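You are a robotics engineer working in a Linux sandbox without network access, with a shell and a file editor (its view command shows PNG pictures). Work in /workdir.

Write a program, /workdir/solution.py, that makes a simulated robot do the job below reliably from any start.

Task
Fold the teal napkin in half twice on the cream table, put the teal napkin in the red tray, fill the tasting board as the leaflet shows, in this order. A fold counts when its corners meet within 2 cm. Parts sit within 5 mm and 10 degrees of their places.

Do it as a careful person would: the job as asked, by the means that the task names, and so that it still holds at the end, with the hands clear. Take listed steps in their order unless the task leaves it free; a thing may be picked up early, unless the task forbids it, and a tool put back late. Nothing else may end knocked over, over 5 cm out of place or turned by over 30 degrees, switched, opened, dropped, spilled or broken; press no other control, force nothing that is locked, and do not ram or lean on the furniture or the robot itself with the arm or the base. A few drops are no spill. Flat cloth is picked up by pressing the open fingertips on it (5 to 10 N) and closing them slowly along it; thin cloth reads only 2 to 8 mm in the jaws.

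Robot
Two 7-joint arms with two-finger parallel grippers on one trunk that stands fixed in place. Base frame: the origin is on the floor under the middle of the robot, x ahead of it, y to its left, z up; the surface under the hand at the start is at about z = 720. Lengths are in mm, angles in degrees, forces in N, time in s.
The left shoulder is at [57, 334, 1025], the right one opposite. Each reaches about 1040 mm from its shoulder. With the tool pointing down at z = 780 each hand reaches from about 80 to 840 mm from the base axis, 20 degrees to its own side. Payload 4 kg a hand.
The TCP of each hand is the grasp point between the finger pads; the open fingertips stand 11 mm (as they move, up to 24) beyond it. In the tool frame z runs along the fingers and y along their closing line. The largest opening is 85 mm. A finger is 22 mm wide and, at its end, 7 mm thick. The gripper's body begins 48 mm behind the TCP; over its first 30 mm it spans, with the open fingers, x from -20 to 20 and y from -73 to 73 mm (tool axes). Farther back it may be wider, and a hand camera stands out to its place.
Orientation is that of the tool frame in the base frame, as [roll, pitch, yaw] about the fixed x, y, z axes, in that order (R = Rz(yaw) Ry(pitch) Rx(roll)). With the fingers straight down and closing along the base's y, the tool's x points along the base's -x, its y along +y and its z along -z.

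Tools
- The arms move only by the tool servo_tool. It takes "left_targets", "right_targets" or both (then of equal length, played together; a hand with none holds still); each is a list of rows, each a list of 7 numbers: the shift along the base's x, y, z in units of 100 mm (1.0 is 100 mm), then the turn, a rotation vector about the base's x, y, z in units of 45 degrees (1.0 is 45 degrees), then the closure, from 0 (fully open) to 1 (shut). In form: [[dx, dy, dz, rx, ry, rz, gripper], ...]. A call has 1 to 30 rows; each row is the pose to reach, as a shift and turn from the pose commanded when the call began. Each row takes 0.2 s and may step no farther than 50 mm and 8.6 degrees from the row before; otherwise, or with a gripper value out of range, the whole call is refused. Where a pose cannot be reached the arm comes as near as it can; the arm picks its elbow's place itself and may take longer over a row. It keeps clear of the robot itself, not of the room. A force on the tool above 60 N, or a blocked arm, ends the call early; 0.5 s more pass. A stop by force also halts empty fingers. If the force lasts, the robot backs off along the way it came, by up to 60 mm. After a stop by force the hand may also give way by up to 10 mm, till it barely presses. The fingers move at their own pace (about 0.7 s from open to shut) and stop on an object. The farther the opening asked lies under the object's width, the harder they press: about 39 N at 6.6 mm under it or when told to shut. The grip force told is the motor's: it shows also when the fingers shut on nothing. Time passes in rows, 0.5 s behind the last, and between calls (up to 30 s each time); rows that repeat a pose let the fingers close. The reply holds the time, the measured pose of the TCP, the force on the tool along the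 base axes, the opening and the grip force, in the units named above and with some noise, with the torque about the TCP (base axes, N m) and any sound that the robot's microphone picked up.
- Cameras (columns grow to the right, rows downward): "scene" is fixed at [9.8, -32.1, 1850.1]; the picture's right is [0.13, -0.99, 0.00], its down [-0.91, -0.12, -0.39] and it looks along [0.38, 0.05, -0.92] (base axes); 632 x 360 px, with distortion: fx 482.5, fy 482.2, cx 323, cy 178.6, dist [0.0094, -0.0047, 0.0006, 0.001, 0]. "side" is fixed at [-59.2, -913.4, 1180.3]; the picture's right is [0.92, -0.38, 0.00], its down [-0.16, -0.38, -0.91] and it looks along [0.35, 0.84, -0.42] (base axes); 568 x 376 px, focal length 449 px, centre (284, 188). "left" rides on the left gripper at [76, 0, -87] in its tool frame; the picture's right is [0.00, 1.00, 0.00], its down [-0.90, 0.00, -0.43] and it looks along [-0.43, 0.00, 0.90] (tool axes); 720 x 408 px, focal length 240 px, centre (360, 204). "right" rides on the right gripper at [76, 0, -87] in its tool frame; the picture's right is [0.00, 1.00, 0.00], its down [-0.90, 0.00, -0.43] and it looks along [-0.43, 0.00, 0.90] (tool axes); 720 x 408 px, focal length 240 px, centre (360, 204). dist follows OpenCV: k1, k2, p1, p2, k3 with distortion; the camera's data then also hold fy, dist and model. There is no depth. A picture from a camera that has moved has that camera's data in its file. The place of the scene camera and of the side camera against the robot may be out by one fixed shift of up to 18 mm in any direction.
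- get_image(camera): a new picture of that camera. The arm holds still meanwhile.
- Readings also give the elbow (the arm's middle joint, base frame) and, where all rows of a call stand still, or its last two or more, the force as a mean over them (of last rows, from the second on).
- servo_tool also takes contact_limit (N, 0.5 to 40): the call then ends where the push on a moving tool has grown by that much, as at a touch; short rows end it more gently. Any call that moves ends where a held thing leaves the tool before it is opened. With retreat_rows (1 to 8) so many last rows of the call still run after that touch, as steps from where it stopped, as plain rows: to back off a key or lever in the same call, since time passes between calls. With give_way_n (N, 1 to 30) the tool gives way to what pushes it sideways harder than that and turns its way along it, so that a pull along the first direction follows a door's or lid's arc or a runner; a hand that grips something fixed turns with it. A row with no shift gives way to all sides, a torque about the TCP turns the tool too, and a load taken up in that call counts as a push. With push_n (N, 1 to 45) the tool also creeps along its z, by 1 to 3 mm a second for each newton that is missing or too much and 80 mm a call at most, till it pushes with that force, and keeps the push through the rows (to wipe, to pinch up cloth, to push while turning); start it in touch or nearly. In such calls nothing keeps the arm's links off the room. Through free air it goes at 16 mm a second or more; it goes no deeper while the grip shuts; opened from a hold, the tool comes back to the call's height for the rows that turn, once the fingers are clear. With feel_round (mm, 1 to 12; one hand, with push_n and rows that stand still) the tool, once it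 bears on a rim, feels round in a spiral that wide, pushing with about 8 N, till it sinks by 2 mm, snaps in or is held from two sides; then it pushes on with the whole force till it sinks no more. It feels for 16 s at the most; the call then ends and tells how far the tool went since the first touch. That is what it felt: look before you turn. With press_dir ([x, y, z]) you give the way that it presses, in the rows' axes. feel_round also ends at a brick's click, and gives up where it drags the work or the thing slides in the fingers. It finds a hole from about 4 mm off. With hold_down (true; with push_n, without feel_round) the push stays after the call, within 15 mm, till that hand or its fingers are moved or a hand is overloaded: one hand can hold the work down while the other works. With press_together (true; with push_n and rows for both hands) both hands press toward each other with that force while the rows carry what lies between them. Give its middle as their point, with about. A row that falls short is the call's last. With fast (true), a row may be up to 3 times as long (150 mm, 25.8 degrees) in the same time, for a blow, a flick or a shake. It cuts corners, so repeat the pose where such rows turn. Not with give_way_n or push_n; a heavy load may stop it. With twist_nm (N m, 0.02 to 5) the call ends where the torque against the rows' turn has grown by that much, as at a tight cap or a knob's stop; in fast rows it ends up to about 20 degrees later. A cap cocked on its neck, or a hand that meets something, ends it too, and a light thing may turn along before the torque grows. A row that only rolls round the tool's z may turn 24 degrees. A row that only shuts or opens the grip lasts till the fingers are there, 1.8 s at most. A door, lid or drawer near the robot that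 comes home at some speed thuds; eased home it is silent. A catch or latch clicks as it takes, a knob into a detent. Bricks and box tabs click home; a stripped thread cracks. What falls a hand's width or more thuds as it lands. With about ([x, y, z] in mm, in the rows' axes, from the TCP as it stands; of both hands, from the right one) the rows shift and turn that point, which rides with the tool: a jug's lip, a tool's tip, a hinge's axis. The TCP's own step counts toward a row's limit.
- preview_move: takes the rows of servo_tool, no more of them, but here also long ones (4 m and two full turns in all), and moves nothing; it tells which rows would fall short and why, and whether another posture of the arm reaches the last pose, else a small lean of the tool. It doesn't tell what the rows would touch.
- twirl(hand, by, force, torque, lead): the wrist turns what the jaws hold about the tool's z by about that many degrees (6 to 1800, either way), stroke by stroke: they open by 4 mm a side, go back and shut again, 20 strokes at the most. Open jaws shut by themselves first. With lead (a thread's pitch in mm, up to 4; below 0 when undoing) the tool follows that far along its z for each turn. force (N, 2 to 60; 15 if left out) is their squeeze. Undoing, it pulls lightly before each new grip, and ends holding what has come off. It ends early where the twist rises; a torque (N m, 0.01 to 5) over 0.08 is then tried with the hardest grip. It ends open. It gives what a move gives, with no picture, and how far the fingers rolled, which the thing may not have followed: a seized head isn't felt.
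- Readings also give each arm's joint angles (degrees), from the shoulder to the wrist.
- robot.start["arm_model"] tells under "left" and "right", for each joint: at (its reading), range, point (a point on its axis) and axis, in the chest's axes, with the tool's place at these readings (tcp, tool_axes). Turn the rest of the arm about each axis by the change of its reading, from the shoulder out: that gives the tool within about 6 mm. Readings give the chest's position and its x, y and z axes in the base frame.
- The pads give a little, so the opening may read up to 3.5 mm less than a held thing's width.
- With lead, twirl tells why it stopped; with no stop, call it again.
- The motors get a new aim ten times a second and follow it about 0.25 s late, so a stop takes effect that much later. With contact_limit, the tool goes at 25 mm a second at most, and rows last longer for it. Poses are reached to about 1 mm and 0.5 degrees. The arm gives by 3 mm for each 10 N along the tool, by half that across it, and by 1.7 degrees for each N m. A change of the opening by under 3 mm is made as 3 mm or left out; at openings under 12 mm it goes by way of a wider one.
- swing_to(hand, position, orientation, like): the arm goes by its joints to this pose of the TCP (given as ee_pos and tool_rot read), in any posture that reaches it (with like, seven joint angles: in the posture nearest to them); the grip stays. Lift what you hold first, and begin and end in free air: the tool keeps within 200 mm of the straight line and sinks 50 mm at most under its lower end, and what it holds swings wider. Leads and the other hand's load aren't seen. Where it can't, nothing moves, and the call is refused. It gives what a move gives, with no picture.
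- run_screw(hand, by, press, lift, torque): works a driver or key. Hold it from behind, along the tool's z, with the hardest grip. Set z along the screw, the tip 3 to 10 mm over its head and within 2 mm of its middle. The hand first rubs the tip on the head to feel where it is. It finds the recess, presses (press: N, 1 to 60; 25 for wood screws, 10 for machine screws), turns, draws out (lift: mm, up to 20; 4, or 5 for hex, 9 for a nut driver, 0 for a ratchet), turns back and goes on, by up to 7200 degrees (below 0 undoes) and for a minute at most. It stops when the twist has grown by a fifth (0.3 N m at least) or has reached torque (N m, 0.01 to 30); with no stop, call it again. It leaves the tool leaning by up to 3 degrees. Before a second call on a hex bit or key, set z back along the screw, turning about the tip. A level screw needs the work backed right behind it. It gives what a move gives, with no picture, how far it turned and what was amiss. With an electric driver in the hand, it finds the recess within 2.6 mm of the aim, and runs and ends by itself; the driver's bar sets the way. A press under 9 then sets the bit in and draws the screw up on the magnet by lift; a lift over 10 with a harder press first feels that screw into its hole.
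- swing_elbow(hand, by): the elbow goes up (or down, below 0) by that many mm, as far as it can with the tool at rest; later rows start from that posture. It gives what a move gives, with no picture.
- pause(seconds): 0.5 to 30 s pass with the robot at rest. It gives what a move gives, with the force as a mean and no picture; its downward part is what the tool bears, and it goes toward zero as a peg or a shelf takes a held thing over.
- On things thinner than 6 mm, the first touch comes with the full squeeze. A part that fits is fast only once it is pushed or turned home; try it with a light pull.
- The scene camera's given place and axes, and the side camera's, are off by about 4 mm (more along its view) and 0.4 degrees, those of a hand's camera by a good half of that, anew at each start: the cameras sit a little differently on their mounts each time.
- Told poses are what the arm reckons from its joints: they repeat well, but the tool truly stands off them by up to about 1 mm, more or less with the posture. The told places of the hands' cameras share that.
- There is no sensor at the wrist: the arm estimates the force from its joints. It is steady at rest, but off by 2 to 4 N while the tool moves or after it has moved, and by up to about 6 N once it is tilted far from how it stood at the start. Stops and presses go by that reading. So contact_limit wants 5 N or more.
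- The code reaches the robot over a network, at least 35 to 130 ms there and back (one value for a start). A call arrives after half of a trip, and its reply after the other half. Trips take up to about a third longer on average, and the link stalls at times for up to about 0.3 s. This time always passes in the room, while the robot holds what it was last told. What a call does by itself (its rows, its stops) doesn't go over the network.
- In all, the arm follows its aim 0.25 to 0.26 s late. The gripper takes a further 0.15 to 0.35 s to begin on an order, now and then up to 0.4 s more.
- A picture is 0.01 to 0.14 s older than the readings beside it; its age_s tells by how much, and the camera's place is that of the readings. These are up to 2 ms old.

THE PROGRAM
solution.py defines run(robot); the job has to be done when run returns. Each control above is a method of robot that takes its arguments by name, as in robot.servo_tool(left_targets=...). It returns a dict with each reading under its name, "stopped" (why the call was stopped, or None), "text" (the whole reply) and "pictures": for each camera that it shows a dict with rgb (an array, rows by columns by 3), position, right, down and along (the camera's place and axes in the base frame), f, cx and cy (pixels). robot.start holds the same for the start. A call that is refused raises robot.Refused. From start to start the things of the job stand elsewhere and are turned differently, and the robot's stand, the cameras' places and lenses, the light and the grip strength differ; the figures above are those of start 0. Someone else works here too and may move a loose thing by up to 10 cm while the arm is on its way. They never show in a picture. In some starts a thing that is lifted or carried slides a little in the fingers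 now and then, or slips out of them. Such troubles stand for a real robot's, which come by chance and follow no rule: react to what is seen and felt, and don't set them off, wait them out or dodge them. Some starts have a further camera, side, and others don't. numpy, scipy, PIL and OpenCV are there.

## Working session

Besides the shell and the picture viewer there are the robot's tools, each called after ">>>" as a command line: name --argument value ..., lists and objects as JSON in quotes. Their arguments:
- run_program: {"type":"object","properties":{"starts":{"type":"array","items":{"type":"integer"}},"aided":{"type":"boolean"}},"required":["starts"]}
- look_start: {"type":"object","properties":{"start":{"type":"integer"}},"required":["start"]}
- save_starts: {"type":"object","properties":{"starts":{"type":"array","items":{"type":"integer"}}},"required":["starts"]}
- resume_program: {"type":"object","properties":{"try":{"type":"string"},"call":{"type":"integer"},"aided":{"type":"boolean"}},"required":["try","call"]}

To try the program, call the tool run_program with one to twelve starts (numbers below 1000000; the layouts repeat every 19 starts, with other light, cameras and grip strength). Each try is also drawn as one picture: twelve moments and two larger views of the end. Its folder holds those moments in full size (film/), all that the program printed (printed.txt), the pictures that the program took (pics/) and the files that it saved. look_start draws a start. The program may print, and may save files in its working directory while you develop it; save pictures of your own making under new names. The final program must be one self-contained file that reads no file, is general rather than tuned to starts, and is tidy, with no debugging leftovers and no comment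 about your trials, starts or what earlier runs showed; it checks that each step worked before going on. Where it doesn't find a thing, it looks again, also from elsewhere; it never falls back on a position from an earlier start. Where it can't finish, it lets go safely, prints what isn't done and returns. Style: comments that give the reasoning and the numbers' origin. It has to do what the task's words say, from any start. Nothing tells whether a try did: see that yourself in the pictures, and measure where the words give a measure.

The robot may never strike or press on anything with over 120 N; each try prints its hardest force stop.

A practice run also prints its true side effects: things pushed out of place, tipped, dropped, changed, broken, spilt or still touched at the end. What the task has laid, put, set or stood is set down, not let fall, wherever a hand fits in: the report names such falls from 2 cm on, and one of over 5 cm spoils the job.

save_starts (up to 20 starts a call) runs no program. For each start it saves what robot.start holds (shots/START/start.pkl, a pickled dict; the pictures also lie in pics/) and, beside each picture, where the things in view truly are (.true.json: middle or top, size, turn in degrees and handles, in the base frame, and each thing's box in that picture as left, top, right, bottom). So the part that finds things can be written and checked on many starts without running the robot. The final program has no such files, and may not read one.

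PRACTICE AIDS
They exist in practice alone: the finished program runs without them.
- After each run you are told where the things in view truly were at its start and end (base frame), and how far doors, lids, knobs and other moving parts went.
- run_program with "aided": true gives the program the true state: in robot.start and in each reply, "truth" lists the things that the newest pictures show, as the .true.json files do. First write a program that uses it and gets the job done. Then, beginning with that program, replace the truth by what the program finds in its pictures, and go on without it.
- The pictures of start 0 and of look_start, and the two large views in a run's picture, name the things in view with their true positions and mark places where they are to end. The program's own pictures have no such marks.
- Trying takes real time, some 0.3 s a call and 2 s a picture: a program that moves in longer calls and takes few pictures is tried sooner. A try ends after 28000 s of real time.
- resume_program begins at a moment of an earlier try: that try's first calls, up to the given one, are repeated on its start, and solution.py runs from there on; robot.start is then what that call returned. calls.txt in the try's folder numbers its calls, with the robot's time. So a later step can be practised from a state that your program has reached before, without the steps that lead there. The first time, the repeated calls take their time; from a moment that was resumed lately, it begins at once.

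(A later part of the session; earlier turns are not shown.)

```bash
cd /workdir; wc -l src/*.py; cat src/f_napkin.py
```

```text
   373 src/a_motion.py
   206 src/b_room.py
   195 src/c_find.py
   124 src/d_outline.py
   250 src/e_cloth.py
   467 src/f_napkin.py
    80 src/f_tray.py
   302 src/g_parts.py
    43 src/h_run.py
  2040 total


class Napkin(Cloth):
    """Spreads the napkin, folds it twice and lays it in the tray."""

    def __init__(self, job, tray, centre):
        super().__init__(job, centre)
        self.tray = tray
        self.spine = None   # once it is folded twice: the direction from its middle to the last fold
        self.spot = None    # the square of free table on which it is to lie flat
        self.tail = None    # a corner that is known to be a true one
        self.tried = []     # places in the heap that were no good to start from
        self.relaid = 0
        self.deadline = 1400.0

    def choose_spot(self):
        """Chooses the square nearest to the robot's middle that leaves room for the hands beside the board and rack.

        The tray and the tasters can be moved out of its way; it gives way to the tasters where that costs little.
        """
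        x, rim = max(self.room.near_edge + SIDE / 2 + 20, 450.0), np.linspace(-1, 1, 15) * SIDE / 2

        def leftmost(without, room):
            for y in np.arange(-20.0, -400, -5):
                hem = np.stack([x + rim, np.full(len(rim), y + SIDE / 2)], 1)
                if all(self.room.gap(hem - [0, inside], without).min() > room for inside in (0, 70, 140)):
                    break
            return y

        y, generous = leftmost(FLAVOURS + ("tray",), 55), leftmost(("tray",), 55)
        self.spot = Box((x, generous if generous > max(y - 70, -190) else y), 0, (SIDE, SIDE), 0)
        dbg.log('spot', self.spot.centre)  #D

    def work_area(self):
        """The spot and the strip between it and the table's near edge."""
        strip = self.spot.centre[0] - SIDE / 2 - self.room.near_edge
        return Box(self.spot.centre - [strip / 2, 0], 0, (SIDE + strip, SIDE), 0)

    # ---- spreading

    def look_left(self, over, height=340.0):
        return Outline(self.job.view("left", over, height, 180), self.room)

    def fan_out(self):
        """Trails the napkin from the right hand, so that the corner farthest from it lies free at the tail."""
        spot, length = self.spot, np.sqrt(2) * SIDE - 15 - self.grip["right"][0]
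        tail = np.array([445.0, spot.centre[1] + 75])   # no farther out, or the left hand could not reach it
        end = self.held_at("right", at(tail - [0, length + 10], TABLE + 55), 90)
        self.trail({"right": end}, -spot.axes[1], self.over_table(length, length, 55))
        outline = self.look_left(tail - [0, 80])
        dbg.cloth('fan', outline, self.tips("right"))  #D
        return outline

    def take_hem(self, tail):
        """Pinches a hem of the tail's corner; gives the span of cloth between the hands, and that hem's skew to it."""
        # The far hem is the better one: the larger flap then comes to lie on top.
        k = max((0, 1), key=lambda k: min(tail.lengths[k], 100) + 15 * np.sign(tail.legs[k][0] - tail.legs[1 - k][0]))
        inward = perp(tail.legs[k]) * np.sign(perp(tail.legs[k]) @ tail.inward)
        along = np.clip(tail.lengths[k] - 25, 50, 110)
        pose = self.pinch_pose("left", tail.p + along * tail.legs[k] + HEM_DEPTH * inward, bearing(inward))
        self.job.travel("left", pose.shifted(60 * UP))
        self.pinch_at("left", pose, bearing(inward))
        # What the fingers cover and gather does not count.
        inset = self.grip["right"][0] / np.sqrt(2)
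        span = np.hypot(SIDE - along - PINCH_OPENING / 2 - inset, SIDE - HEM_DEPTH - 11 - inset) - 8
        dbg.log('  hem', k, np.round(tail.lengths), 'span', round(span))  #D
        return span, 30 * np.sign(perp(self.tips("right")[:2] - pose.p[:2]) @ inward)

    def tent(self, tail):
        """Trails the napkin from the right hand's corner and from the tail; it falls into two flaps, each with a corner.

        Held by a hem of the tail, the flaps are unequal, and the larger one's corner stands out as a single layer.
        But a sharp tail is folded along its diagonal, with its two hems on each other, and is held by its tip.
        """
        if 65 < tail.angle < 115 and max(tail.lengths) > 75:
            (span, skew), flap = self.take_hem(tail), 0.78 * SIDE
        else:
            self.take_corner("left", tail, HEAP_CORNER)
            span = min(norm(self.tips("left") - self.tips("right")) + 12, np.sqrt(2) * SIDE - self.grip["left"][0] - self.grip["right"][0])
            skew, flap = 0, 0.73 * SIDE
            dbg.log('  tip span', round(span))  #D
        left = np.array([self.room.near_edge + 330, self.spot.centre[1] + 115 + 25 * (not skew)])
        right = left - [0, span]
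        self.trail({"left": self.held_at("left", at(left, self.floor(left) + 12), -90 + skew),
                    "right": self.held_at("right", at(right, self.floor(right) + 12), 90 + 7 * bool(skew))},
                   heading(0), self.over_edge(flap, left[0], 18))
        self.let_go({"left": 15 * heading(0)})
        outline = self.look_left(left - [110, 0.4 * span])
        dbg.cloth('tent', outline, self.tips("right"))  #D
        return outline

    def open_out(self, corner):
        """Starts from one corner, lays a neighbour of it open, and trails the napkin flat by two corners."""
        self.take_corner("right", corner, HEAP_CORNER)
        outline, held = self.fan_out(), self.tips("right")
        tail = max(outline.corners, key=lambda c: norm(c.p - held[:2]), default=None)
        if tail is None:
            raise Setback("the napkin did not trail out")
        self.tail = tail   # whatever the hand holds, what hung lowest is a corner
        if norm(at(tail.p, TABLE) - held) < 1.1 * SIDE:
            raise Setback("the first grip was not on a corner")
        outline, held = self.tent(tail), self.tips("right")
        tail = self.tail = max(outline.corners, key=lambda c: norm(c.p - held[:2]), default=tail)
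        found = [c for c in outline.corners if 0.68 * SIDE < norm(at(c.p, TABLE) - held) < 1.05 * SIDE
                 and abs(c.angle - 88) < 24 and c.misses(held) < 28 and min(c.lengths) > 20]
        if not found:
            raise Setback("no second corner shows")
        corner = min(found, key=lambda c: abs(c.angle - 90) + c.misses(held) - 0.3 * min(*c.lengths, 50))
        sign = np.sign(perp(corner.p - held[:2]) @ corner.inward)
        # A tail that lies clean belongs to a large flap underneath, whose face is not the one that the hand holds.
        if self.hem_faults(tail, corner) < 25 and min(tail.lengths) > 45:
            self.let_go({"right": 20 * heading(-90)})
            self.lay_flat(tail, corner, sign)
        else:
            away = self.arms.pose("right").but(lean=30 * heading(90))   # takes that forearm out of the left hand's way
            self.carry({"right": self.job.in_reach("right", away.but(p=held - TIP * away.axes[:, 2]))})
            self.take_corner("left", corner, FREE_CORNER, 90 - bearing(corner.p - held[:2]), single=True)
            self.lay_flat(None, None, sign)

    def lay_flat(self, left, right, sign):
        """Takes the two ends of a hem and trails the napkin onto the spot: away from the robot if sign is 1."""
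        ends = {}
        if left:
            turn = wrap(90 - bearing(left.p - right.p))
            self.job.travel("left", self.job.camera_over("left", left.p + [0, 60], 300, 180))
            self.take_corner("right", right, turn=turn)
            self.take_corner("left", left, turn=turn)
        self.tail = None
        dbg.log('  flat', bool(left), sign)  #D
        for hand, side in zip(HANDS, (1, -1)):
            # Each ridge shortens the hem between the hands by about a sixth of the opening that gathered it.
            (depth, opening), outward = self.grip[hand], np.array([sign, side])
            end = self.spot.place(outward * (SIDE / 2 - depth / np.sqrt(2) - np.array([0, opening / 6])))
            ends[hand] = self.held_at(hand, at(end, TABLE + 10), bearing(-outward))
        length = SIDE - 22
        course = self.over_edge(length, end[0], 10) if sign > 0 else self.over_table(length, length, 10)
        self.trail(ends, sign * self.spot.axes[0], course)
        dbg.truth('trailed', 'scene')  #D
        for hand, pose in ends.items():
            self.iron(hand, pose.shifted(-8 * UP))

    @staticmethod
    def hem_faults(a, b):
        """How far, in degrees and millimetres, two corners are from being the ends of one open hem."""
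        length = norm(a.p - b.p)
        return abs(a.angle - 90) + abs(b.angle - 90) + a.misses(b.p) + b.misses(a.p) + a.blunt + b.blunt + max(abs(length - SIDE + 5) - 10, 0)

    def neighbours(self, outline):
        """The two corners that are most surely the ends of one hem, as `lay_flat` takes them; or None."""
        pairs = []
        for a in outline.corners:
            for b in outline.corners:
                way = a.p - b.p
                if way[1] > -60 and self.hem_faults(a, b) < 60:
                    short = sum(max(60 - length, 0) for length in a.lengths + b.lengths)
                    sign = np.sign(perp(way) @ (outline.centre - a.p))
                    cost = self.hem_faults(a, b) + 0.3 * short + 0.2 * abs(wrap(bearing(way) - 90)) - 15 * sign
                    pairs.append((cost, a, b, sign))
        return min(pairs, key=lambda pair: pair[0])[1:] if pairs and outline.area > 0.55 * SIDE ** 2 else None

    def first_corner(self, outline):
        """A true corner is sharp, has straight legs and stands far out of the heap."""
        usual = 75 if outline.area < 0.3 * SIDE ** 2 else 88   # in a heap the corners are arched and look sharper

        def merit(c):
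            again = any(norm(c.p - place) < 25 for place in self.tried)
            return min(*c.lengths, 40) + norm(c.p - outline.centre) - abs(c.angle - usual) - 2 * c.blunt + 0.4 * c.p[1] - 200 * again

        corner = max(outline.corners, key=merit, default=None)
        if corner is None:
            corner = Corner(outline.points[np.argmax(outline.points[:, 1])], (heading(-45), heading(-135)), (0, 0))
        self.tried.append(corner.p)
        return corner

    def spread(self):
        """Works until the napkin lies flat; gives its corners."""
        smoothed = 0
        while self.arms.reply["clock"] < self.deadline:
            outline = self.look()
            corners = outline.square(0)
            dbg.limit()  #D
            try:
                if self.tray.keep_clear(self.work_area(), outline):
                    continue
                if corners and smoothed < 2 and self.smooth(corners, smoothed):
                    smoothed += 1
                    continue
                # The longer it has taken, the more creases there are that no handling will take out.
                flaw = 6 + len(self.tried) + self.relaid
                if corners and all(a.blunt < flaw and norm(a.p - b.p) > SIDE - 13 - flaw for a, b in zip(corners, corners[1:] + corners[:1])):
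                    return corners
                pair, smoothed = self.neighbours(outline), 0
                tail, self.tail = self.tail and outline.corner_like(self.tail, 50), None
                if pair:
                    self.relaid += 2
                    self.lay_flat(*pair)
                else:
                    self.open_out(tail or self.first_corner(outline))
            except Setback as why:
                dbg.log('SETBACK', why)  #D
                self.put_down(self.spot.place((0, 0) if self.holds("left") else (140, -130)))   # the tail is to stay uncovered
        raise GiveUp("the napkin would not lie flat")

    def smooth(self, corners, again):
        """Flattens creased and curled corners and stretches the shorter diagonal; tells whether there was need.

        Wrinkles along one diagonal shorten the other, and no folds can bring the corners of a rhombus together.
        """
        faulty = [(hand, c) for hand, c in zip(("right", "right", "left", "left"), corners) if c.angle < 80 or c.blunt > 4.5]
        for hand, corner in faulty:
            dbg.log('  smooth', hand, round(corner.angle), round(corner.blunt, 1))  #D
            if corner.blunt > 4.5:
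                self.uncurl(hand, corner)
            else:
                pose = self.pinch_pose(hand, corner.p + 30 * corner.inward, bearing(corner.inward))
                self.job.travel(hand, pose.but(opening=0.0).shifted(35 * UP))
                self.iron(hand, pose)
        shorter, longer = sorted([[("right", corners[0].p), ("left", corners[2].p)], [("left", corners[3].p), ("right", corners[1].p)]],
                                 key=lambda pair: norm(pair[0][1] - pair[1][1]))
        (holder, near), (puller, far) = shorter
        way, short = unit(far - near), norm(longer[0][1] - longer[1][1]) - norm(far - near)
        rhombus = short > (13 if again else 9)
        if rhombus:
            for hand, place in ((holder, near + 45 * way), (puller, far - 45 * way)):
                pose = self.pinch_pose(hand, place, bearing(way), 30.0)
                self.job.travel(hand, pose.shifted(30 * UP))
                now = self.touch(hand, pose)
                if hand == holder:
                    self.arms.play({hand: [now] * 2}, push_n=PINCH_FORCE, press_dir=[0, 0, -1], hold_down=True)
            pull = at((short + 12) * way, 0)
            self.press({puller: [now.shifted(pull * part) for part in (0, 0.25, 0.5, 0.75, 1, 1, 1)]})
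            dbg.truth('pulled', 'scene')  #D
            self.press({puller: [now.shifted(pull * part) for part in (0.8, 0.6, 0.5)]})
            self.arms.move({hand: self.arms.pose(hand).shifted(40 * UP) for hand in HANDS}, step=20)
        return rhombus or bool(faulty)

    # ---- folding

    def fold(self, opening, stretch, end):
        """Lifts the fold's line so that both halves hang alike, and draws them over the table's near edge up to x = end.

        Stretched between the hands, the halves cannot hang askew; drawn over the edge, neither lags behind the other.
        """
        arms, edge = self.arms, self.room.near_edge
        dbg.truth('pinched', 'right')  #D
        taken, left, right = {hand: arms.pose(hand) for hand in HANDS}, self.tips("left"), self.tips("right")
        middle, half, turn = (left + right) / 2, (norm(left - right) + stretch) / 2, 90 - bearing(left - right)
        length = (SIDE - opening) / 2 + 4

        def station(x, height, pitch=30, part=1.0):
            """Both hands' poses. Their fingers point back, as far as reach allows, the way that the cloth will trail."""
            for pitch in sorted(range(0, 46, 3), key=lambda other: abs(other - pitch)):
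                poses = {}
                for hand, side in zip(HANDS, (1, -1)):
                    pose = taken[hand].turned(turn * part)
                    pose.lean = pose.lean * [1 - part, 1] - pitch * heading(0)
                    tips = at([x, middle[1]] + side * half * heading(90 - turn * (1 - part)), TABLE + 2 + height)
                    poses[hand] = pose.but(p=tips - TIP * pose.axes[:, 2])
                if all(arms.reaches(hand, pose) for hand, pose in poses.items()):
                    break
            return poses

        def through(stations, **options):
            self.carry({hand: [poses[hand] for poses in stations] for hand in HANDS}, **options)

        # The hems go down in the gap between the table and the robot's stand, which may be only 50 mm wide, and they
        # splay by 20 mm each way. So they pass the stand's top on the table's side, and the table's on the stand's side.
        dip = max(edge - 45, (edge + STAND[0]) / 2 + 12)
        through([station(middle[0], 30, 0, 0), station(middle[0], 60, 0, 0)], step=20)
        dbg.log('  lifted', dbg.ws())  #D
        through([station(middle[0], length + 45, 0, 0), station(edge + 70, length + 45), station(dip + 15, length + 45)], step=20, rest=3)
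        dbg.truth('hang', 'right'); dbg.log('  ', dbg.ws())  #D
        through([station(dip + x, length + z) for x, z in ((15, 8), (-25, 6), (-25, -12), (0, -20))], step=10)
        through([station(dip, 20)], step=16, rest=2)
        dbg.truth('dipped', 'right')  #D
        through([station(edge + 30, 20), station(edge + 110, 18), station(edge + 190, 14), station(end, 14)], step=14)
        dbg.truth('dragged', 'right')  #D
        self.lay_over(dict.fromkeys(HANDS, heading(0)))
        arms.move({hand: arms.pose(hand).shifted([-28, 90 * side, 60]).but(lean=(0, 0)) for hand, side in zip(HANDS, (1, -1))}, step=25)
        self.centre = np.array([end - SIDE / 4, middle[1]])

    def pitched(self, hand, like, tips, way, pitch):
        """The pose `like` with its fingertips at `tips`, pointing back against `way` by `pitch` or as reach allows."""
        for pitch in sorted(range(-21, 46, 3), key=lambda other: abs(other - pitch)):
            pose = like.but(lean=(like.lean @ perp(way)) * perp(way) - pitch * way)
            pose.p = tips - TIP * pose.axes[:, 2]
            if self.arms.reaches(hand, pose):
                break
        return pose

    def lay_over(self, ways):
        """Lets go of a fold and rises slantwise along the way that it was drawn, so that its ridge falls forwards."""
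        now = {hand: self.arms.pose(hand).but(opening=20.0) for hand in ways}
        self.arms.move(now, rest=2)
        self.arms.move({hand: [now[hand].shifted(at(15 * way, 40)), now[hand].shifted(at(18 * way, 80))] for hand, way in ways.items()}, step=16)

    def first_fold(self, corners):
        right, left = (corners[0].p + corners[1].p) / 2, (corners[2].p + corners[3].p) / 2
        across, grips = unit(left - right), {}
        for hand, hem, side in (("right", right, -1), ("left", left, 1)):
            grips[hand] = self.pinch_pose(hand, hem - side * HEM_DEPTH * across, bearing(across), 50.0)
            self.job.travel(hand, grips[hand].shifted(50 * UP))
        self.pinch_layers(grips, 1)
        self.fold(50.0, 8, self.spot.centre[0] + SIDE / 4)

    def oblong(self, height=400.0, yaw=-90.0):
        """The rectangle round the folded napkin, its first axis the longer."""
        outline = self.look(height, yaw, TABLE + 4)
        box = outline.rectangle()
        if box.size[0] < box.size[1]:
            box = Box(box.centre, box.yaw + 90, box.size[::-1], 0)
        return box, outline

    def crease(self, start, end):
        """Dabs a fold's loop flat between two places, so that it can no longer roll."""
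        yaw, count = self.arms.allowed_yaw("right", (start + end) / 2, bearing(end - start) + 90, 180), round(norm(end - start) / 100)
        poses = [Pose(at(start + (end - start) * (i + 0.5) / count, TABLE + tip_reach(45) + 1), yaw, opening=45.0) for i in range(count)]
        self.job.travel("right", poses[0].shifted(30 * UP))
        for pose in poses:
            self.job.go({"right": [pose.shifted(30 * UP), pose.shifted(8 * UP), pose, pose, pose, pose.shifted(30 * UP)]})

    def slide(self, box, centre, turn):
        """Presses the wide-open fingertips on the folded napkin, which then slides and turns with them as a whole."""
        yaw = self.arms.allowed_yaw("right", box.centre, box.yaw + 90, 180, -140 - turn / 2)
        pose = Pose(at(box.centre, TABLE + tip_reach(FULL_OPEN) + 3), yaw)
        self.job.travel("right", pose.shifted(16 * UP))
        now = self.touch("right", pose)
        self.arms.move({"right": now.but(p=at(centre, now.p[2]), yaw=now.yaw + turn)}, step=20, push_n=5, press_dir=[0, 0, -1])
        self.job.go({"right": self.arms.pose("right").shifted(60 * UP)})
        self.centre = centre

    def turn_lengthwise(self):
        box, outline = self.oblong(yaw=-180)
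        loop = box.centre + (box.size[1] / 2 - 9) * box.axes[1] * np.sign(box.axes[1][0])
        self.crease(loop - box.axes[0] * SIDE / 2, loop + box.axes[0] * SIDE / 2)
        dbg.truth('creased', 'scene')  #D
        # The hands can only work side by side, so the long way must lie along x; the first fold's loop goes to the left.
        self.slide(box, self.spot.centre, wrap(-box.yaw, 180) % 180)

    def second_fold(self):
        box, outline = self.oblong()
        box.yaw = wrap(box.yaw, 180)
        near, far = (getattr(outline.corner_near(p, 35), "p", p) for p in box.corners()[:2])
        way = unit(far - near)
        across, middle = perp(way), (near + far) / 2 + SIDE / 4 * perp(way)

        def grip(side, depth, lean, height, opening):
            """The hands work close together, so their cameras face outwards and they lean away from each other."""
            place = outline.edge_towards(middle, side * across) - side * depth * across
            pose = Pose(at(place, TABLE + height + 11 * np.sin(np.radians(lean))), bearing(way) + side * 270, -lean * side * across, opening)
            return pose.but(p=pose.p - tip_reach(opening) * pose.axes[:, 2])

        left, bites = grip(1, 21, 21, 0, 66.0), [grip(-1, *b) for b in dbg.var('bites', 0)]
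        for hand, pose, side in (("right", bites[0], -1), ("left", left, 1)):
            self.job.travel(hand, pose.shifted(at(100 * side * across, 150)))
            self.job.go({hand: pose.shifted(at(25 * (side < 0) * side * across, 40))})
        self.pinch_layers({"left": left}, 2)
        self.carry({"left": self.arms.pose("left").shifted(dbg.var('lift', 25) * UP)}, step=8)
        dbg.truth('stage', 'right')  #D
        for k, (pose, b) in enumerate(zip(bites, dbg.var('bites', 0))):
            if k:
                now = self.arms.pose("right")
                if not dbg.var('bites', 0)[k - 1][2]:
                    self.job.go({"right": now.shifted(8 * UP)})
                    now = self.arms.pose("right")
                self.job.go({"right": now.but(opening=pose.opening)}, rest=3)
            else:
                self.job.go({"right": pose.shifted(40 * UP)})
            if b[2]:
                self.bite(pose)
            else:
                self.pinch_layers({"right": pose}, 2)
            dbg.truth('stage', 'right')  #D
        self.fold(66.0, 5, max(self.room.near_edge + 191, 480))
        self.spine = heading(0)

    def bite(self, pose):
        """Shuts the right hand slowly on a standing ridge, with the fingertips staying where they are in `pose`."""
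        way = [pose.but(opening=o, p=pose.p - (tip_reach(o) - tip_reach(pose.opening)) * pose.axes[:, 2]) for o in np.linspace(pose.opening, 0, 7)]
        self.job.go({"right": pose}, step=12)
        dbg.truth('open', 'right')  #D
        self.job.go({"right": way}, rest=2)
        dbg.log('  pinched', dbg.ws())  #D
        if self.arms.width("right") < 2 * LAYER + 0.1:
            raise Setback("the fingers do not get all layers of the napkin")

    def fold_twice(self):
        def action():
            corners = self.spread()
            dbg.log('FLAT', self.arms.reply['clock'], dbg.now())  #D
            self.first_fold(corners)
            self.turn_lengthwise()
            self.second_fold()
            self.folded()

        try:
            self.job.retry(action, lambda: self.put_down(self.spot.centre))
        finally:
            self.put_down(self.spot.centre)

    # ---- tray

    def folded(self, height=330.0):
        """The rectangle round the twice folded napkin, its first axis towards the last fold."""
        outline = self.look(height, z=TABLE + 6)
        box = outline.rectangle()
        turns = round(wrap(bearing(self.spine) - box.yaw) / 90)
        box = Box(box.centre, box.yaw + 90 * turns, box.size[::-1] if turns % 2 else box.size, 0)
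        self.spine = box.axes[0]
        return box, outline

    def into_tray(self):
        """Draws the napkin over the tray's corner by its own middle, where all layers are one. It never hangs."""
        tray = self.tray.look()
        box, outline = self.folded()
        aside, back, reach = 45, 318, 112

        def trouble(way):
            stage = tray.centre - back * way
            tight = max(self.room.table.distance(stage) + 110, 0) + max(125 - self.room.gap(stage, ["tray"]), 0)
            tight += norm(self.arms.overreach("right", Pose(at(stage, TABLE + 15), 0)))
            return norm(stage - box.centre) + 10 * tight + 0.3 * abs(wrap(bearing(way) - box.yaw - aside))

        way = min((heading(tray.yaw + aside + 90 * k) for k in range(4)), key=trouble)
        stage = tray.centre - back * way
        for _ in range(3):
            turn = wrap(bearing(way) - box.yaw - aside)
            if abs(turn) < 12 and abs((stage - box.centre) @ perp(way)) < 25 and -15 < (stage - box.centre) @ way < 80:
                break
            self.slide(box, stage, turn)
            self.spine = heading(bearing(way) - aside)
            box, outline = self.folded()
            dbg.truth('staged'); dbg.log('  turn', round(turn), 'left', round(wrap(bearing(way) - box.yaw - aside)), (stage - box.centre).round())  #D
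        out = heading(box.yaw + aside)
        tip = outline.edge_towards(box.centre, out)
        # One finger stands on the layers and the other on the table behind the corner, which it pushes up between the pads.
        ridge = 34.0
        place = tip + (7 - ridge) / 2 * out
        pose = self.pinch_pose("right", place, bearing(out) + 90, ridge + 7)
        pose.lean -= 2 * out
        self.job.travel("right", pose.shifted(60 * UP))
        if not self.pinch("right", pose, bearing(-out), 4, 5.0):
            raise Setback("the fingers shut on no cloth")
        dbg.truth('spine', 'right')  #D
        # The fingertips pass 20 mm over the rim, and go on as they sink to the tray's floor, to keep the cloth taut.
        end, taken = tray.centre + (reach - ridge) * way, self.arms.pose("right").turned(wrap(bearing(way) - bearing(out)))
        high, pitch = TABLE + 38, 30
        course = [(at(place + 8 * out, high), pitch / 3), (at(end - 110 * way, high), pitch), (at(end - 30 * way, high - 8), pitch), (at(end, TABLE + 16), pitch)]
        poses = [self.pitched("right", taken, point, way, pitch) for point, pitch in course]
        self.tray.touched = True
        self.carry({"right": poses[:2]}, step=14)
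        dbg.truth('half', 'right')  #D
        self.carry({"right": poses[2:]}, step=14)
        dbg.truth('drawn', 'right')  #D
        self.lay_over({"right": way})
        self.centre, self.spine = tray.centre, heading(bearing(way) - aside)
        for attempt in range(3):
            tray, (box, outline) = self.tray.look(), self.folded()
            if np.abs(tray.local(box.centre)).max() > 60:
                raise Setback("the napkin was left behind")
            if np.abs(tray.local(outline.points)).max() < 110:
                return
            if attempt < 2:
                dbg.log('  nudge', tray.local(box.centre).round(), round(wrap(tray.yaw - box.yaw, 90)))  #D
                self.tray.touched = True
                self.slide(box, tray.centre, wrap(tray.yaw - box.yaw, 90))
        raise GiveUp("the napkin lies on the tray's rim")
```

```bash
cd /workdir; cat src/e_cloth.py; cat src/h_run.py; cat exp/common.py exp/e12.py
```

```text
class Cloth:
    """Looks at the napkin, pinches it, and trails it over the table."""

    def __init__(self, job, centre):
        self.job, self.arms, self.room = job, job.arms, job.room
        self.centre = centre   # where the napkin was last seen or laid
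        self.body = {}         # for each grip: the bearing in which the cloth leaves it, less the hand's yaw
        self.grip = {}         # for each grip on a corner: its depth and opening

    def outline(self, hand, z=TABLE + 1):
        return Outline(self.arms.picture(hand), self.room, z)

    def look(self, height=480.0, yaw=-90.0, z=TABLE + 1):
        """The whole outline, from the right hand's camera."""
        self.job.park("left")
        for attempt in range(4):
            outline = Outline(self.job.view("right", self.centre, height + 50 * attempt, yaw), self.room, z)
            if outline.area:
                moved, self.centre = norm(outline.centre - self.centre), outline.centre
                if outline.whole and (moved < 60 or attempt):
                    break
        if not outline.area:
            raise GiveUp("the napkin is not to be seen")
        dbg.cloth('look', outline)  #D
        return outline

    def pinch_pose(self, hand, xy, ridge, opening=PINCH_OPENING, turn=0.0):
        """The hand's pose for a ridge at xy along the bearing `ridge`, with room to turn by `turn` afterwards.

        It leans, about the closing line, only where it could not reach or would come too near to something.
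        """
        options = []
        for half in (0, 180):
            yaw = self.arms.allowed_yaw(hand, xy, ridge + half)
            strain = max(abs(yaw + t - self.arms.middle_yaw(hand, xy)) for t in (0, turn))
            for lean in range(-36, 37, 3):
                pose = Pose(at(xy, TABLE + 11 * np.sin(np.radians(abs(lean)))), yaw, lean * heading(yaw), opening)
                pose.p -= tip_reach(opening) * pose.axes[:, 2]
                if self.arms.reaches(hand, pose) and self.job.gap(hand, pose) > 2:
                    cost = max(strain - 120, 0) + 3 * max(12 - self.job.gap(hand, pose), 0) + abs(lean)
                    options.append((cost + 0.03 * abs(yaw - self.arms.yaw[hand]), pose))
        if not options:
            raise Setback("no hand can get at the napkin there")
        return min(options, key=lambda option: option[0])[1]

    def touch(self, hand, pose):
        """Sets the fingertips down on the cloth; gives the pose in which they bear on it."""
        self.job.go({hand: pose.shifted(9 * UP)}, step=30)
        self.arms.move({hand: pose.shifted(-8 * UP)}, step=4, contact_limit=5)
        return self.arms.pose(hand)

    def press(self, rows, force=PINCH_FORCE):
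        self.arms.play(rows, push_n=force, press_dir=[0, 0, -1])

    def tighten(self, hands, layers, force=PINCH_FORCE):
        """Jaws that have stopped on a wad stay weak; it unrolls when they ease off and shut again."""
        arms = self.arms
        for ease in (6, 10, 14):
            loose = [hand for hand in hands if arms.width(hand) > 2 * LAYER * layers + 1.2 or arms.squeeze(hand) < 12]
            if loose:
                dbg.log('    wad', dbg.ws())  #D
                self.press({hand: [arms.pose(hand).but(opening=o) for o in (arms.width(hand) + ease, 0)] for hand in loose}, force)
                dbg.log('    again', dbg.ws())  #D

    def pinch(self, hand, pose, body, layers=2, force=PINCH_FORCE):
        """Presses the open fingertips on the cloth and shuts them slowly along it; tells whether they hold a ridge."""
        now = self.touch(hand, pose)
        self.press({hand: [now.but(opening=pose.opening * part) for part in (1, 0.85, 0.7, 0.5, 0.3, 0.15, 0, 0)]}, force)
        self.tighten([hand], layers, force)
        self.job.go({hand: self.arms.pose(hand).shifted(6 * UP)}, step=3)
        self.body[hand] = body - pose.yaw
        dbg.log('  pinch', hand, now.p, round(now.yaw), now.lean.round(), 'op', pose.opening, 'w', self.arms.width(hand), self.arms.squeeze(hand))  #D
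        if 1.3 < self.arms.width(hand) < 12:   # two layers read 1.5 to 2 mm; less is only a fringe, much more is not cloth
            return True
        self.job.go({hand: [self.arms.pose(hand).but(opening=pose.opening), pose.shifted(40 * UP)]}, step=15)
        return False

    def pinch_at(self, hand, pose, body):
        """Pinches at a place on a hem, a little deeper in and wider each time that it fails."""
        for attempt in range(3):
            if self.pinch(hand, pose.shifted(at(3 * attempt * heading(body), 0)).but(opening=pose.opening + 5 * attempt), body):
                return
        raise Setback("the fingers shut on no cloth")

    def pinch_layers(self, grips, layers):
        """Pinches flat layers with one hand or with both at once, which raises one straight ridge between them."""
        arms, todo = self.arms, dict(grips)
        for attempt in range(3):
            self.job.go({hand: [pose.shifted(9 * UP), pose.shifted(3 * UP)] for hand, pose in todo.items()}, step=30)
            self.press({hand: [arms.pose(hand).but(opening=pose.opening * min(part, 1)) for part in np.linspace(4 / 3, 0, 13)]
                        for hand, pose in todo.items()})
            dbg.log('  pinched', dbg.ws())  #D
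            self.tighten(todo, layers)
            todo = {hand: pose.but(opening=min(pose.opening + 7, FULL_OPEN)) for hand, pose in todo.items()
                    if arms.width(hand) < 2 * LAYER * min(layers, 2) - 0.55}
            if not todo:
                return
            self.press({hand: [arms.pose(hand).but(opening=o) for o in np.linspace(12, pose.opening - 9, 5)] for hand, pose in todo.items()})
            self.job.go({hand: arms.pose(hand).shifted(14 * UP) for hand in todo})
        raise Setback("the fingers do not get all layers of the napkin")

    def take_corner(self, hand, corner, grip=FREE_CORNER, turn=0.0, single=False):
        """Finds a corner again from close by and pinches a ridge along its bisector, which leaves no crease in a hem.

        With `single` it wants the upper layer alone: the less room between the fingers, the fewer layers rise.
        """
        depth, opening = grip
        for attempt in range(3):
            pose = self.pinch_pose(hand, corner.p + depth * corner.inward, bearing(corner.inward), opening, turn)
            self.job.travel(hand, pose.shifted(100 * UP))
            corner = (self.outline(hand).corner_like(corner, 70)
                      or Outline(self.job.view(hand, corner.p, 270, pose.yaw), self.room).corner_like(corner, 115))
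            if corner is None:
                raise Setback("the napkin's corner is no longer where it was")
            body, self.grip[hand] = bearing(corner.inward), (depth, opening)
            pose = self.pinch_pose(hand, corner.p + depth * corner.inward, body, opening, turn)
            if norm((pose.p - self.arms.pose(hand).p)[:2]) > 35 or abs(pose.yaw - self.arms.yaw[hand]) > 40:
                self.job.travel(hand, pose.shifted(70 * UP))
            if not self.pinch(hand, pose, body):
                depth, opening = depth + 12, opening + 10
            elif single and attempt < 2 and self.arms.width(hand) > 2 * LAYER + 0.85:
                self.iron(hand, pose, opening + 4)
                depth, opening = max(depth - 8, 16), opening - 8
            else:
                return
        raise Setback("the fingers shut on no cloth")

    def iron(self, hand, pose, opening=PINCH_OPENING + 14):
        """A pinch in reverse: opening under pressure, the fingertips draw a ridge or a crease flat."""
        now = self.touch(hand, pose.but(opening=0.0))
        self.press({hand: [now.but(opening=opening * part) for part in (0, 0.2, 0.4, 0.6, 0.8, 1, 1, 1)]})
        now = self.arms.pose(hand)
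        self.job.go({hand: [now.shifted(10 * UP), now.shifted(50 * UP)]}, step=14)

    def uncurl(self, hand, corner):
        """Strokes a curled tip outwards and presses it flat; it is met near its end, or the whole cloth would slide."""
        pose = self.pinch_pose(hand, corner.p + 7 * corner.inward, bearing(corner.inward) + 90, 0.0)
        self.job.travel(hand, pose.shifted(at(30 * corner.inward, 40)))
        self.job.go({hand: [pose.shifted(at(30 * corner.inward, 10)), pose.shifted(at(9 * corner.inward, 8))]}, step=12)
        self.arms.move({hand: [pose.shifted(2 * UP), pose.shifted(-8 * UP)]}, step=4, contact_limit=5)
        self.job.go({hand: pose.shifted(40 * UP)}, step=20)

    def holds(self, hand):
        """Empty jaws shut to nothing."""
        return self.arms.opening[hand] < 1 and self.arms.width(hand) > 0.45

    def tips(self, hand):
        pose = self.arms.pose(hand)
        return pose.p + TIP * pose.axes[:, 2]

    def carry(self, ways, **options):
        stopped = self.arms.move(ways, **options)
        if stopped or not all(self.holds(hand) for hand in ways):
            raise Setback(stopped or "the napkin slipped from the fingers")

    def held_at(self, hand, point, body):
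        """The pose with the fingertips at `point` and the cloth leaving them along the bearing `body`."""
        middle = self.arms.middle_yaw(hand, point)
        yaw = np.clip(self.arms.allowed_yaw(hand, point, body - self.body[hand]), middle - 155, middle + 155)
        return self.job.fingertips_at(hand, point, yaw, 0.0)

    def over_table(self, longest, shortest, low):
        """A course for `trail` that lays cloth of a length between the two given down on the table.

        The lower end first brushes the table over a shallow ramp, which turns it backwards; then the hands sink a
        little less than they advance, which keeps the cloth taut.
        """
        run = 15 + 1.1 * (shortest - 46 - low)
        return [(run + 2 * (longest - shortest + 48), longest + 8), (run, shortest - 40), (15, low + 6), (0, low)]

    def over_edge(self, length, x, low):
        """A course for `trail` that dips the cloth beyond the table's near edge and draws it over that edge up to x.

        The table is too slippery to turn back a tip that touches down pointing forwards, but the edge always does.
        """
        edge = self.room.near_edge
        dip = x - max(edge - 40, (edge + STAND[0]) / 2)
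        return [(dip, length + STAND[1] - TABLE + 20), (dip, length - 75), (x - edge - 45, 85), (15, low + 12), (0, low)]

    def trail(self, ends, way, course):
        """Lifts the napkin until it hangs free, then lays it down behind hands that go along `way`.

        `ends` holds each hand's last pose; `course` lists how far back from there, and how high, the fingertips are.
        """
        arms, hands = self.arms, list(ends)
        last = {hand: pose.p + TIP * pose.axes[:, 2] for hand, pose in ends.items()}

        def pose(hand, point, like):
            return self.job.in_reach(hand, like.but(p=point - TIP * like.axes[:, 2]))

        def on_course(hand, back, height):
            return pose(hand, at(last[hand][:2] - back * way, max(TABLE + height, last[hand][2])), ends[hand].but(lean=upright[hand]))

        # Up over the cloth's own middle, so that it sweeps nothing; then across, two hands swinging round each other.
        upright = {hand: end.lean * (abs(unit(end.lean) @ way) < 0.5) for hand, end in ends.items()}
        now = {hand: self.tips(hand) for hand in hands}
        first = {hand: last[hand][:2] - course[0][0] * way for hand in hands}
        here, there = (np.mean([points[hand][:2] for hand in hands], axis=0) for points in (now, first))
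        over, top = (here + self.centre) / 2, TABLE + course[0][1] + 20
        ways = {}
        for hand in hands:
            start, arm, final = arms.pose(hand), now[hand][:2] - here, first[hand] - there
            ways[hand] = [start.shifted(25 * UP), pose(hand, at(over + arm, max(top, now[hand][2] + 25)), start)]
            for t in (1 / 3, 2 / 3, 1):
                side = heading(bearing(arm) + t * wrap(bearing(final) - bearing(arm))) * (norm(arm) + t * (norm(final) - norm(arm)))
                like = start.towards(ends[hand].but(lean=upright[hand]), t)
                ways[hand].append(pose(hand, at(over + t * (there - over) + side, top), like))
        self.carry({hand: poses[:1] for hand, poses in ways.items()}, step=10)
        self.carry({hand: poses[1:] for hand, poses in ways.items()}, step=30, rest=4)
        dbg.truth('hang', 'scene')  #D
        # Reach may ask for another lean halfway along a leg than at its ends.
        points = [np.array(a) + t * (np.array(b) - a) for a, b in zip(course, course[1:]) for t in (0, 0.5)]
        self.carry({hand: [on_course(hand, *point) for point in points] + [ends[hand]] for hand in hands}, step=22)
        self.centre = np.mean([point[:2] for point in last.values()], axis=0) - way * course[0][1] / 2

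    def let_go(self, wipes):
        """Opens the fingers and wipes each pair away by its vector, which lays the ridge over instead of hooking it."""
        now = {hand: self.arms.pose(hand).but(opening=40.0) for hand in wipes}
        self.arms.move(now, rest=2)
        self.arms.move({hand: [pose.shifted(at(wipes[hand], 0)), pose.shifted(at(1.2 * wipes[hand], 70))]
                        for hand, pose in now.items()}, step=14)

    def floor(self, xy):
        """The lowest height at which opening fingertips stay clear of what stands at xy."""
        return max([TABLE + 6] + [TABLE + box.height + 8 for box in self.room.solids() + [self.room.things["tray"]]
                                  if box.distance(np.array(xy[:2])) < 40])

    def put_down(self, over):
        """Lets go of whatever the hands still hold. If it hangs, they first lay it down by the place `over`.

        So they do if it lies across the tray's rim, on which it would catch and drag the tray along when it is taken up.
        """
        holding = [hand for hand in HANDS if self.holds(hand)]
        for hand in set(HANDS) - set(holding):
            if self.arms.opening[hand] < 30:
                self.let_go({hand: np.zeros(2)})
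            self.job.park(hand)
        if holding:
            now = {hand: self.tips(hand) for hand in holding}
            if any(point[2] > TABLE + 50 or self.room.things["tray"].distance(point[:2]) < 15 for point in now.values()):
                shift, ways = over - np.mean(list(now.values()), axis=0)[:2], {}
                for hand, point in now.items():
                    end, top, yaw = point[:2] + shift, max(point[2] + 30, TABLE + 130), self.arms.pose(hand).yaw
                    ways[hand] = [self.job.fingertips_at(hand, p, yaw, 0.0)
                                  for p in (at(point, top), at(end, top), at(end, self.floor(end) + 25))]
                self.arms.move(ways, step=25)
                self.centre = (self.centre + over) / 2
            self.let_go({hand: np.zeros(2) for hand in holding})


# --------------------------------------------------------------------- job

def run(robot):
    job = Job(Arms(robot), Room())
    scout = Scout(job)
    tray, parts, undone = Tray(job, scout), Parts(job, scout), []

    def attempt(what, action):
        try:
            action()
            dbg.log('DONE', what, job.arms.reply['clock'], dbg.now())  #D
            return True
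        except GiveUp as why:
            undone.append(f"{what}: {why}")
            dbg.log('GIVEUP', undone[-1])  #D
            return False

    def make_room():
        napkin.centre = scout.survey().centre
        napkin.choose_spot()
        tray.clear_away(napkin.work_area(), napkin.centre)

    def set_tasters_aside():
        try:
            parts.clear_away(napkin.spot)
        finally:
            parts.put_back()

    napkin = Napkin(job, tray, None)
    if attempt("the whole job", make_room):
        if dbg.var('napkin', 1):  #D
         attempt("clearing the table", set_tasters_aside)
         if attempt("folding the napkin", napkin.fold_twice):
            attempt("putting the napkin in the tray", lambda: job.retry(napkin.into_tray, lambda: job.lift("right")))
        attempt("putting the tray back", lambda: tray.put_back(napkin.centre))
        if dbg.var('board', 1):  #D
         attempt("filling the board", lambda: undone.extend(parts.fill()))
        for hand in HANDS:
            attempt(f"clearing the {hand} hand", lambda: job.park(hand))
    dbg.truth('END', 'scene')  #D
    print("Not done: " + "; ".join(undone) if undone else "The job is done.")

import time,os,glob
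class Limit(Exception): pass
class Dbg:
    a=None; cap=1e9
    def log(s,*a):
        with open('log.txt','a') as f: print(*a,file=f)
    V={}
    def var(s,k,d): return s.V.get(k,d)
    cap2=1e9
    def limit(s,cap=None):
        if s.a.reply['clock']>(cap or s.cap): raise Limit()
    def ws(s): return ' '.join(f"{h[0]} {s.a.width(h)}/{s.a.squeeze(h):.0f}" for h in HANDS)
    def own(s):
        n=s.a.truth.get('teal napkin'); return n and np.array(n['own_corners'])
    def truth(s,tag,cam=None):
        if not s.a.aided: 
            s.log(s.a.reply['clock'],tag); return
        if cam: s.a.picture(cam)
        o=s.own(); d=lambda i,j:round(norm(o[i]-o[j])); n=s.a.truth['teal napkin']
        s.log(s.a.reply['clock'],'#%d'%s.a.n,tag,o.astype(int).tolist(),'d',d(0,1),d(1,2),d(2,3),d(3,0),'x',d(0,2),d(1,3),'top',n['top_z'],'open',n['lies_open'])
    def cloth(s,tag,o,held=None):
        s.truth(tag)
        if o.area: s.log('    area %.2f'%(o.area/SIDE**2),o.whole,o.rectangle().size.round(1),[(c.p.round().tolist(),round(c.angle),np.round(c.lengths).tolist(),round(c.blunt))+(() if held is None else (round(norm(at(c.p,TABLE)-held)),)) for c in o.corners if c.angle<125])
    NAMES={'table':'cream table','board':'tasting board','rack':'garnish rack','leaflet':'tasting leaflet','tray':'red tray','number':'table number','spoon':'gelato spoon','wafer':'wafer roll'}
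    def near(s,name,xy):
        name=s.NAMES.get(name,name if 'taster' in name else name+' taster')
        c=[t for t in getattr(s.a,'all',[]) if t['name']==name]
        return min(c,key=lambda t:norm(np.array(t.get('centre',t.get('top'))[:2])-xy[:2]),default=None)
    def found(s,name,box,rating):
        t=s.near(name,box.centre)
        s.log('  found',name,'%.2f'%rating,box.centre.round(),*(('err',(box.centre-t.get('centre',t.get('top'))[:2]).round(1),'' if name in FLAVOURS else round(wrap(box.yaw-t['yaw'],90),1)) if t else ()))
    def aim(s,name,xy):
        s.cur=name; t=s.near(name,xy); s.log(s.a.reply['clock'],'#%d'%s.a.n,'AIM',name,(xy[:2]-t['centre'][:2]).round(1) if t else '')
    def part(s,tag,parts=None,mouth=None):
        a=s.a; out=[]; r=a.reply; snd=[l for l in r['text'].split('\n') if 'click' in l or 'thud' in l]
        if a.aided and tag in('LOST',): a.picture('scene')
        if parts: s.foot=parts.foot_place(); out=['foot',s.foot.round(1)]+(['to mouth',(s.foot-mouth).round(1)] if mouth is not None else [])
        t=s.near(s.cur,s.foot) if hasattr(s,'foot') else None
        if t: out+=['true',np.array(t['centre'][:2]+t['foot_top_z'][:1]).astype(int),'tilt',t['tilt'],'yaw',t['yaw']]
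        s.log('  ',r['clock'],tag,*out,'w',a.width('left'),a.squeeze('left'),'F',a.force('left').round(),*snd)
dbg=Dbg(); log=dbg.log; np.set_printoptions(suppress=True)
class X(Arms):
    def __init__(s,robot):
        super().__init__(robot); s.truth={}; s.keep(robot.start); s.aided=bool(s.truth); dbg.a=s; s.n=0
    def keep(s,r):
        if r.get('truth'):
            s.all=r['truth']
            for t in r['truth']: s.truth[t['name']]=t
    def call(s,tool,**k):
        r=super().call(tool,**k); s.keep(r); s.n+=1
        if r['stopped'] and 'contact_limit' not in k: log('STOP',tool,r['stopped'])
        odd=[l[:170]+str([np.round(r[h+'_elbow']).tolist() for h in HANDS]) for l in r['text'].split('\n') if 'short' in l or 'sound' in l or 'heard' in l]
        if odd: log('TEXT',r['clock'],odd)
        return r
    def picture(s,c):
        r=s.robot.get_image(camera=c); s.keep(r); s.n+=1
        return View(r['pictures'][c], s.width(c), s.lens[c]) if c in HANDS else None
    def thing(s,name): return s.truth.get(name)
    def st(s,h,tag=''):
        p=s.pose(h); log(f"{tag} t={s.reply['clock']} {h} p={p.p} yaw={p.yaw:.1f} lean={p.lean.round(1)} F={s.force(h)} w={s.width(h)} q={np.round(s.reply[h+'_joint angles']).tolist()}")
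def home(a):
    r=a.call('swing_to',hand='left',position=[340,330,1050],orientation=[180,0,-90],like=[0,20,-10,90,5,70,80]); a.unwrap_yaw('left')
def start_no(): return int(os.getcwd().split('start')[-1])
run0=run; Arms=X
Dbg.now=lambda s:time.strftime('%M:%S')
def run(robot):
    k=start_no(); dbg.cap=430; dbg.cap2=640; dbg.V=dict(napkin=not 1900<=k<3800,board=k>=1900)
    dbg.V.update([dict(lift=25,bites=[(60,16,0,66.),(19,2,12,46.)]),dict(lift=25,bites=[(60,15,4,66.),(19,2,10,46.)]),dict(lift=30,bites=[(85,27,10,54.),(52,14,10,46.),(19,2,10,46.)])][k%3]); log('V',dbg.V)
    try: run0(robot)
    except Limit: log('LIMIT')
```

```bash
cd /workdir; python3 fs.py 064 3827 3833 3842 3836 3834 3841 3820 3832| cut -c1-900; python3 ss.py 064 3819 3825 3847 3831 | cut -c1-1200
```

```text
3827 
  F387 P5.9/5|5.6/4 A3.6/5|2.3/6 A2.0/30|2.0/30 U2.0/30|2.0/31 hang 16,25z0/1/3/6 2.0/31|2.0/31 drag 6,6 
    look 6,6[315x158]t9 crea 6,6 look 6,7[159x314]t10 P8.5/30|54.0/0 A10.4/28|54.0/0 A10.8/31|54.0/0 A11.2/31|54.0/0 stag 6,6L305/297 open 6,6L304/296 P10.8/31|2.9/27 stag 6,8L260/253 open 6,8L261/253 P10.8/31|2.9/30 stag 6,6L255/249 open 6,6L255/249 P10.8/31|3.2/26 stag 4,6L250/245 pinc 4,6L250/245 U10.8/31|3.2/26 hang 48z4/18/7/0 11.2/31|3.2/25 drag 26 look 26[162x175]t16 
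    look 26[162x174]t16 look 26[161x171]t16 p2.9 spin 21 half 21 draw 20 look 20[164x166]t33
3833 
  F250 P2.0/35|2.0/37 U2.0/34|2.0/38 hang 5,10z4/5/0/2 2.0/34|2.0/37 drag 4,9 
    look 4,9[316x158]t9 crea 4,10 look 4,9[157x313]t9 P2.8/38|54.4/0 stag 4,9L289/289 open 4,9L289/289 P2.8/38|2.8/33 stag 5,10L238/239 open 4,10L242/243 P2.8/38|2.8/26 stag 6,9L223/225 open 5,11L225/225 P2.8/38|3.2/38 stag 5,10L219/221 pinc 5,10L219/221 U2.8/38|3.2/37 hang 23z2/8/0/4 2.8/37|3.2/38 drag 7 look 8[162x158]t12 
    look 8[162x158]t12 look 9[162x157]t12 p2.0 spin 10 half 15 draw 14 look 15[159x168]t26 SETBACK stopped in row 5 (left hand): the force on the tool 
3842 
  F381 P1.9/35|1.9/37 U1.9/35|1.9/37 hang 24,26z11/10/3/0 1.9/35|1.9/37 drag 7,15 
    look 6,15[317x158]t13 crea 7,15 look 6,14[159x315]t13 P3.0/31|54.3/0 stag 8,20L266/287 open 8,20L266/287 P3.0/30|2.7/36 stag 10,20L206/231 open 9,20L219/242 P3.0/30|2.7/27 stag 19,19L202/233 open 19,20L205/236 P3.0/31|2.7/31 stag 19,19L202/234 pinc 19,19L202/234 U3.0/31|2.7/32 hang 55z39/42/26/0 3.0/30|2.7/31 drag 48 look 48[169x183]t25 
    look 48[168x182]t25 look 50[184x169]t25 A85.1/0|2.7/37 p2.7 spin 49 half 48 draw 53 look 54[178x184]t34 look 54[176x183]t30
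3836 
  F324 P2.1/24|2.1/24 U2.1/24|2.1/24 hang 18,20z4/10/0/2 2.1/24|2.1/24 drag 2,14 
    look 1,15[316x159]t15 crea 1,15 look 1,15[158x315]t15 P3.3/23|54.0/0 stag 1,13L278/282 open 1,13L278/282 P3.3/23|3.3/24 stag 1,13L254/260 open 1,14L256/263 P3.3/23|2.7/18 stag 1,15L240/250 open 2,16L241/252 P3.3/24|3.6/20 stag 6,18L226/244 pinc 6,18L226/244 U3.3/23|3.3/20 hang 32z11/22/0/2 3.3/23|3.3/21 drag 18 look 18[157x168]t26 
    look 18[157x167]t26 look 24[164x154]t25 A85.2/0|3.6/7 A85.2/0|4.8/3 A85.2/0|3.6/8 p3.3 spin 24 half 13 draw 14 look 13[160x160]t43 look 13[161x159]t33 look 12[160x159]t33 GIVEUP putting the napkin in the tray: the napkin lies on th
3834 
  F305 P1.9/42|1.9/42 U1.9/41|1.9/42 hang 9,16z6/9/1/0 1.9/42|1.9/42 drag 7,8 
    look 7,8[318x158]t7 crea 7,8 look 7,8[156x317]t7 P4.3/13|66.5/0 A4.3/13|66.5/0 A6.5/6|66.5/0 A2.9/42|66.5/0 stag 5,13L279/290 P2.9/41|2.4/31 stag 4,25L204/227 open 4,24L212/235 P2.9/42|2.9/42 stag 3,23L215/237 pinc 3,23L215/237 U2.9/42|2.9/42 hang 33z19/29/0/18 2.9/42|2.9/42 drag 30 look 29[176x165]t33 
    look 29[175x165]t33 look 29[176x164]t34 A85.2/0|1.9/42 p1.9 spin 30 half 27 draw 27 look 27[176x159]t27
3841 
  F351 P6.0/3|1.9/24 A3.6/4|1.9/24 A3.6/4|1.9/24 A3.1/4|1.9/24 U2.4/2|1.9/24 hang 9,15z1/4/7/0 2.4/3|1.9/24 drag 2,13 
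    look 2,14[313x157]t15 crea 2,14 look 2,13[156x312]t15 P7.6/15|66.0/0 A6.8/18|66.0/0 A6.8/18|66.0/0 A2.4/7|66.0/0 stag 2,10L291/294 open 2,10L289/293 P2.4/7|4.0/6 stag 5,16L234/249 open 5,16L236/251 P2.4/7|3.1/24 stag 4,16L235/248 pinc 4,16L235/248 U2.4/7|3.1/24 hang 34z0/9/16/0 2.4/7|3.1/24 drag 24 look 24[162x168]t15 
    look 24[161x169]t15 look 24[169x160]t15 p1.9 spin 27 half 36 draw 40 look 40[188x162]t22 look 39[187x163]t21
3820 
  F304 P4.0/2|4.0/6 A1.9/27|1.9/26 U1.9/27|1.9/28 hang 22,25z16/7/4/0 1.9/26|1.9/27 drag 6,19 
    look 6,19[319x157]t14 crea 6,18 look 6,15[156x315]t14 P5.6/5|66.4/0 A4.5/9|66.4/0 A4.8/5|66.4/0 A2.9/26|66.4/0 stag 4,13L297/307 open 4,13L297/307 P2.9/27|2.9/12 stag 10,25L244/274 open 16,23L255/284 P2.9/27|2.4/26 stag 23,60L210/275 pinc 23,60L210/275 U2.9/27|2.4/26 hang 72z29/56/54/0 2.9/27|2.4/27 drag 69 look 69[196x176]t19 
    look 69[196x176]t19 look 68[198x176]t19 p1.9 spin 62 half 66 draw 73 look 73[193x182]t25 look 74[195x183]t26
3832 
  F262 P2.0/27|4.4/5 A2.0/28|2.4/6 A2.0/28|2.0/28 U2.0/28|2.0/28 hang 4,19z6/7/0/3 2.0/28|2.0/28 drag 2,2 
    look 2,2[317x159]t6 crea 2,2 look 2,3[160x316]t6 P2.9/28|66.0/0 stag 2,3L290/293 open 2,3L290/293 P2.9/28|4.4/9 stag 4,4L248/254 open 4,4L250/255 P2.9/27|4.0/17 stag 4,4L246/250 pinc 4,4L246/250 U2.9/28|4.0/17 hang 21z8/8/0/2 2.9/27|4.0/18 drag 9 look 9[160x164]t11 
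    look 9[160x163]t11 look 9[162x160]t11 A85.1/0|4.0/5 A85.1/0|4.8/3 A85.1/0|2.9/28 p2.9 spin 10 half 8 draw 8 look 8[162x161]t27 look 8[161x161]t27
3819 
  80 look(0.20)[130 55 119 149] R34:2.1 fan(0.49)x443/69 L46:2.1 hem tent(0.56)x399/118 R46:2.1 L46:2.1 flat True -1.0 trailed[252 289 294 314] 
  232 look(0.94)[253 300 311 311] R46:2.1 L46:1.0 L56:2.1 flat True 1.0 trailed[299 252 282 290] 
  336 look(0.88)[302 251 296 294] R46:2.1 L46:2.1 flat True 1.0 trailed[298 316 296 282] 
  421 look(0.97)[303 316 311 284] R46:2.1 L46:2.1 flat True 1.0 trailed[290 287 317 296] 
  497 look(0.97)[295 301 316 307] !
3825 
  118 look(0.22)[107 85 114 173] R34:1.5 fan(0.31)x430/50 L46:1.2 L51:3.2 hem tent(0.40)x379/91 !no second corner shows 
  226 look(0.40)[290 145 96 284] R34:2.4 fan(0.35)x415/49 L34:1.5 tip tent(0.51)x417/62 L46:2.0 flat False -1.0 trailed[284 295 205 196] 
  370 look(0.69)[308 305 201 197] R46:2.0 L46:2.0 flat True 1.0 trailed[289 290 310 298] 
  459 look(0.97)[300 298 310 301] !
3847 
  92 look(0.23)[122 62 144 165] R34:1.9 fan(0.36)x362/71 L34:0.0 L44:1.6 tip tent(0.79)x436/263 R46:1.9 L46:1.9 flat True -1.0 trailed[281 288 271 282] 
  256 look(0.95)[298 269 268 284] R46:1.9 L46:2.4 flat True -1.0 trailed[280 277 280 270] 
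  336 look(0.95)[283 275 278 271] R46:1.9 L46:1.2 L56:1.9 flat True 1.0 trailed[247 292 298 310] 
  425 look(0.94)[256 270 300 310] R46:1.9 L46:1.9 flat True 1.0 trailed[249 277 298 310] 
  514 look(0.95)[264 267 302 309] !
3831 
  78 look(0.22)[116 72 154 152] R34:1.5 fan(0.52)x443/84 L46:2.0 hem tent(0.63)x419/138 R46:2.0 L46:2.0 flat True -1.0 trailed[293 288 250 304] 
  230 look(0.96)[296 300 255 303] R46:2.0 L46:2.0 flat True 1.0 trailed[282 288 247 300] !.2 ['right hand out of reach, approached a !the arm fell short of its aim !.9 ['right hand out of reach, approached a !the arm fell short of its aim !.7 ['right hand out of reach, approached a !the arm fell short of its aim !olding the napkin: the arm fell short of i
```

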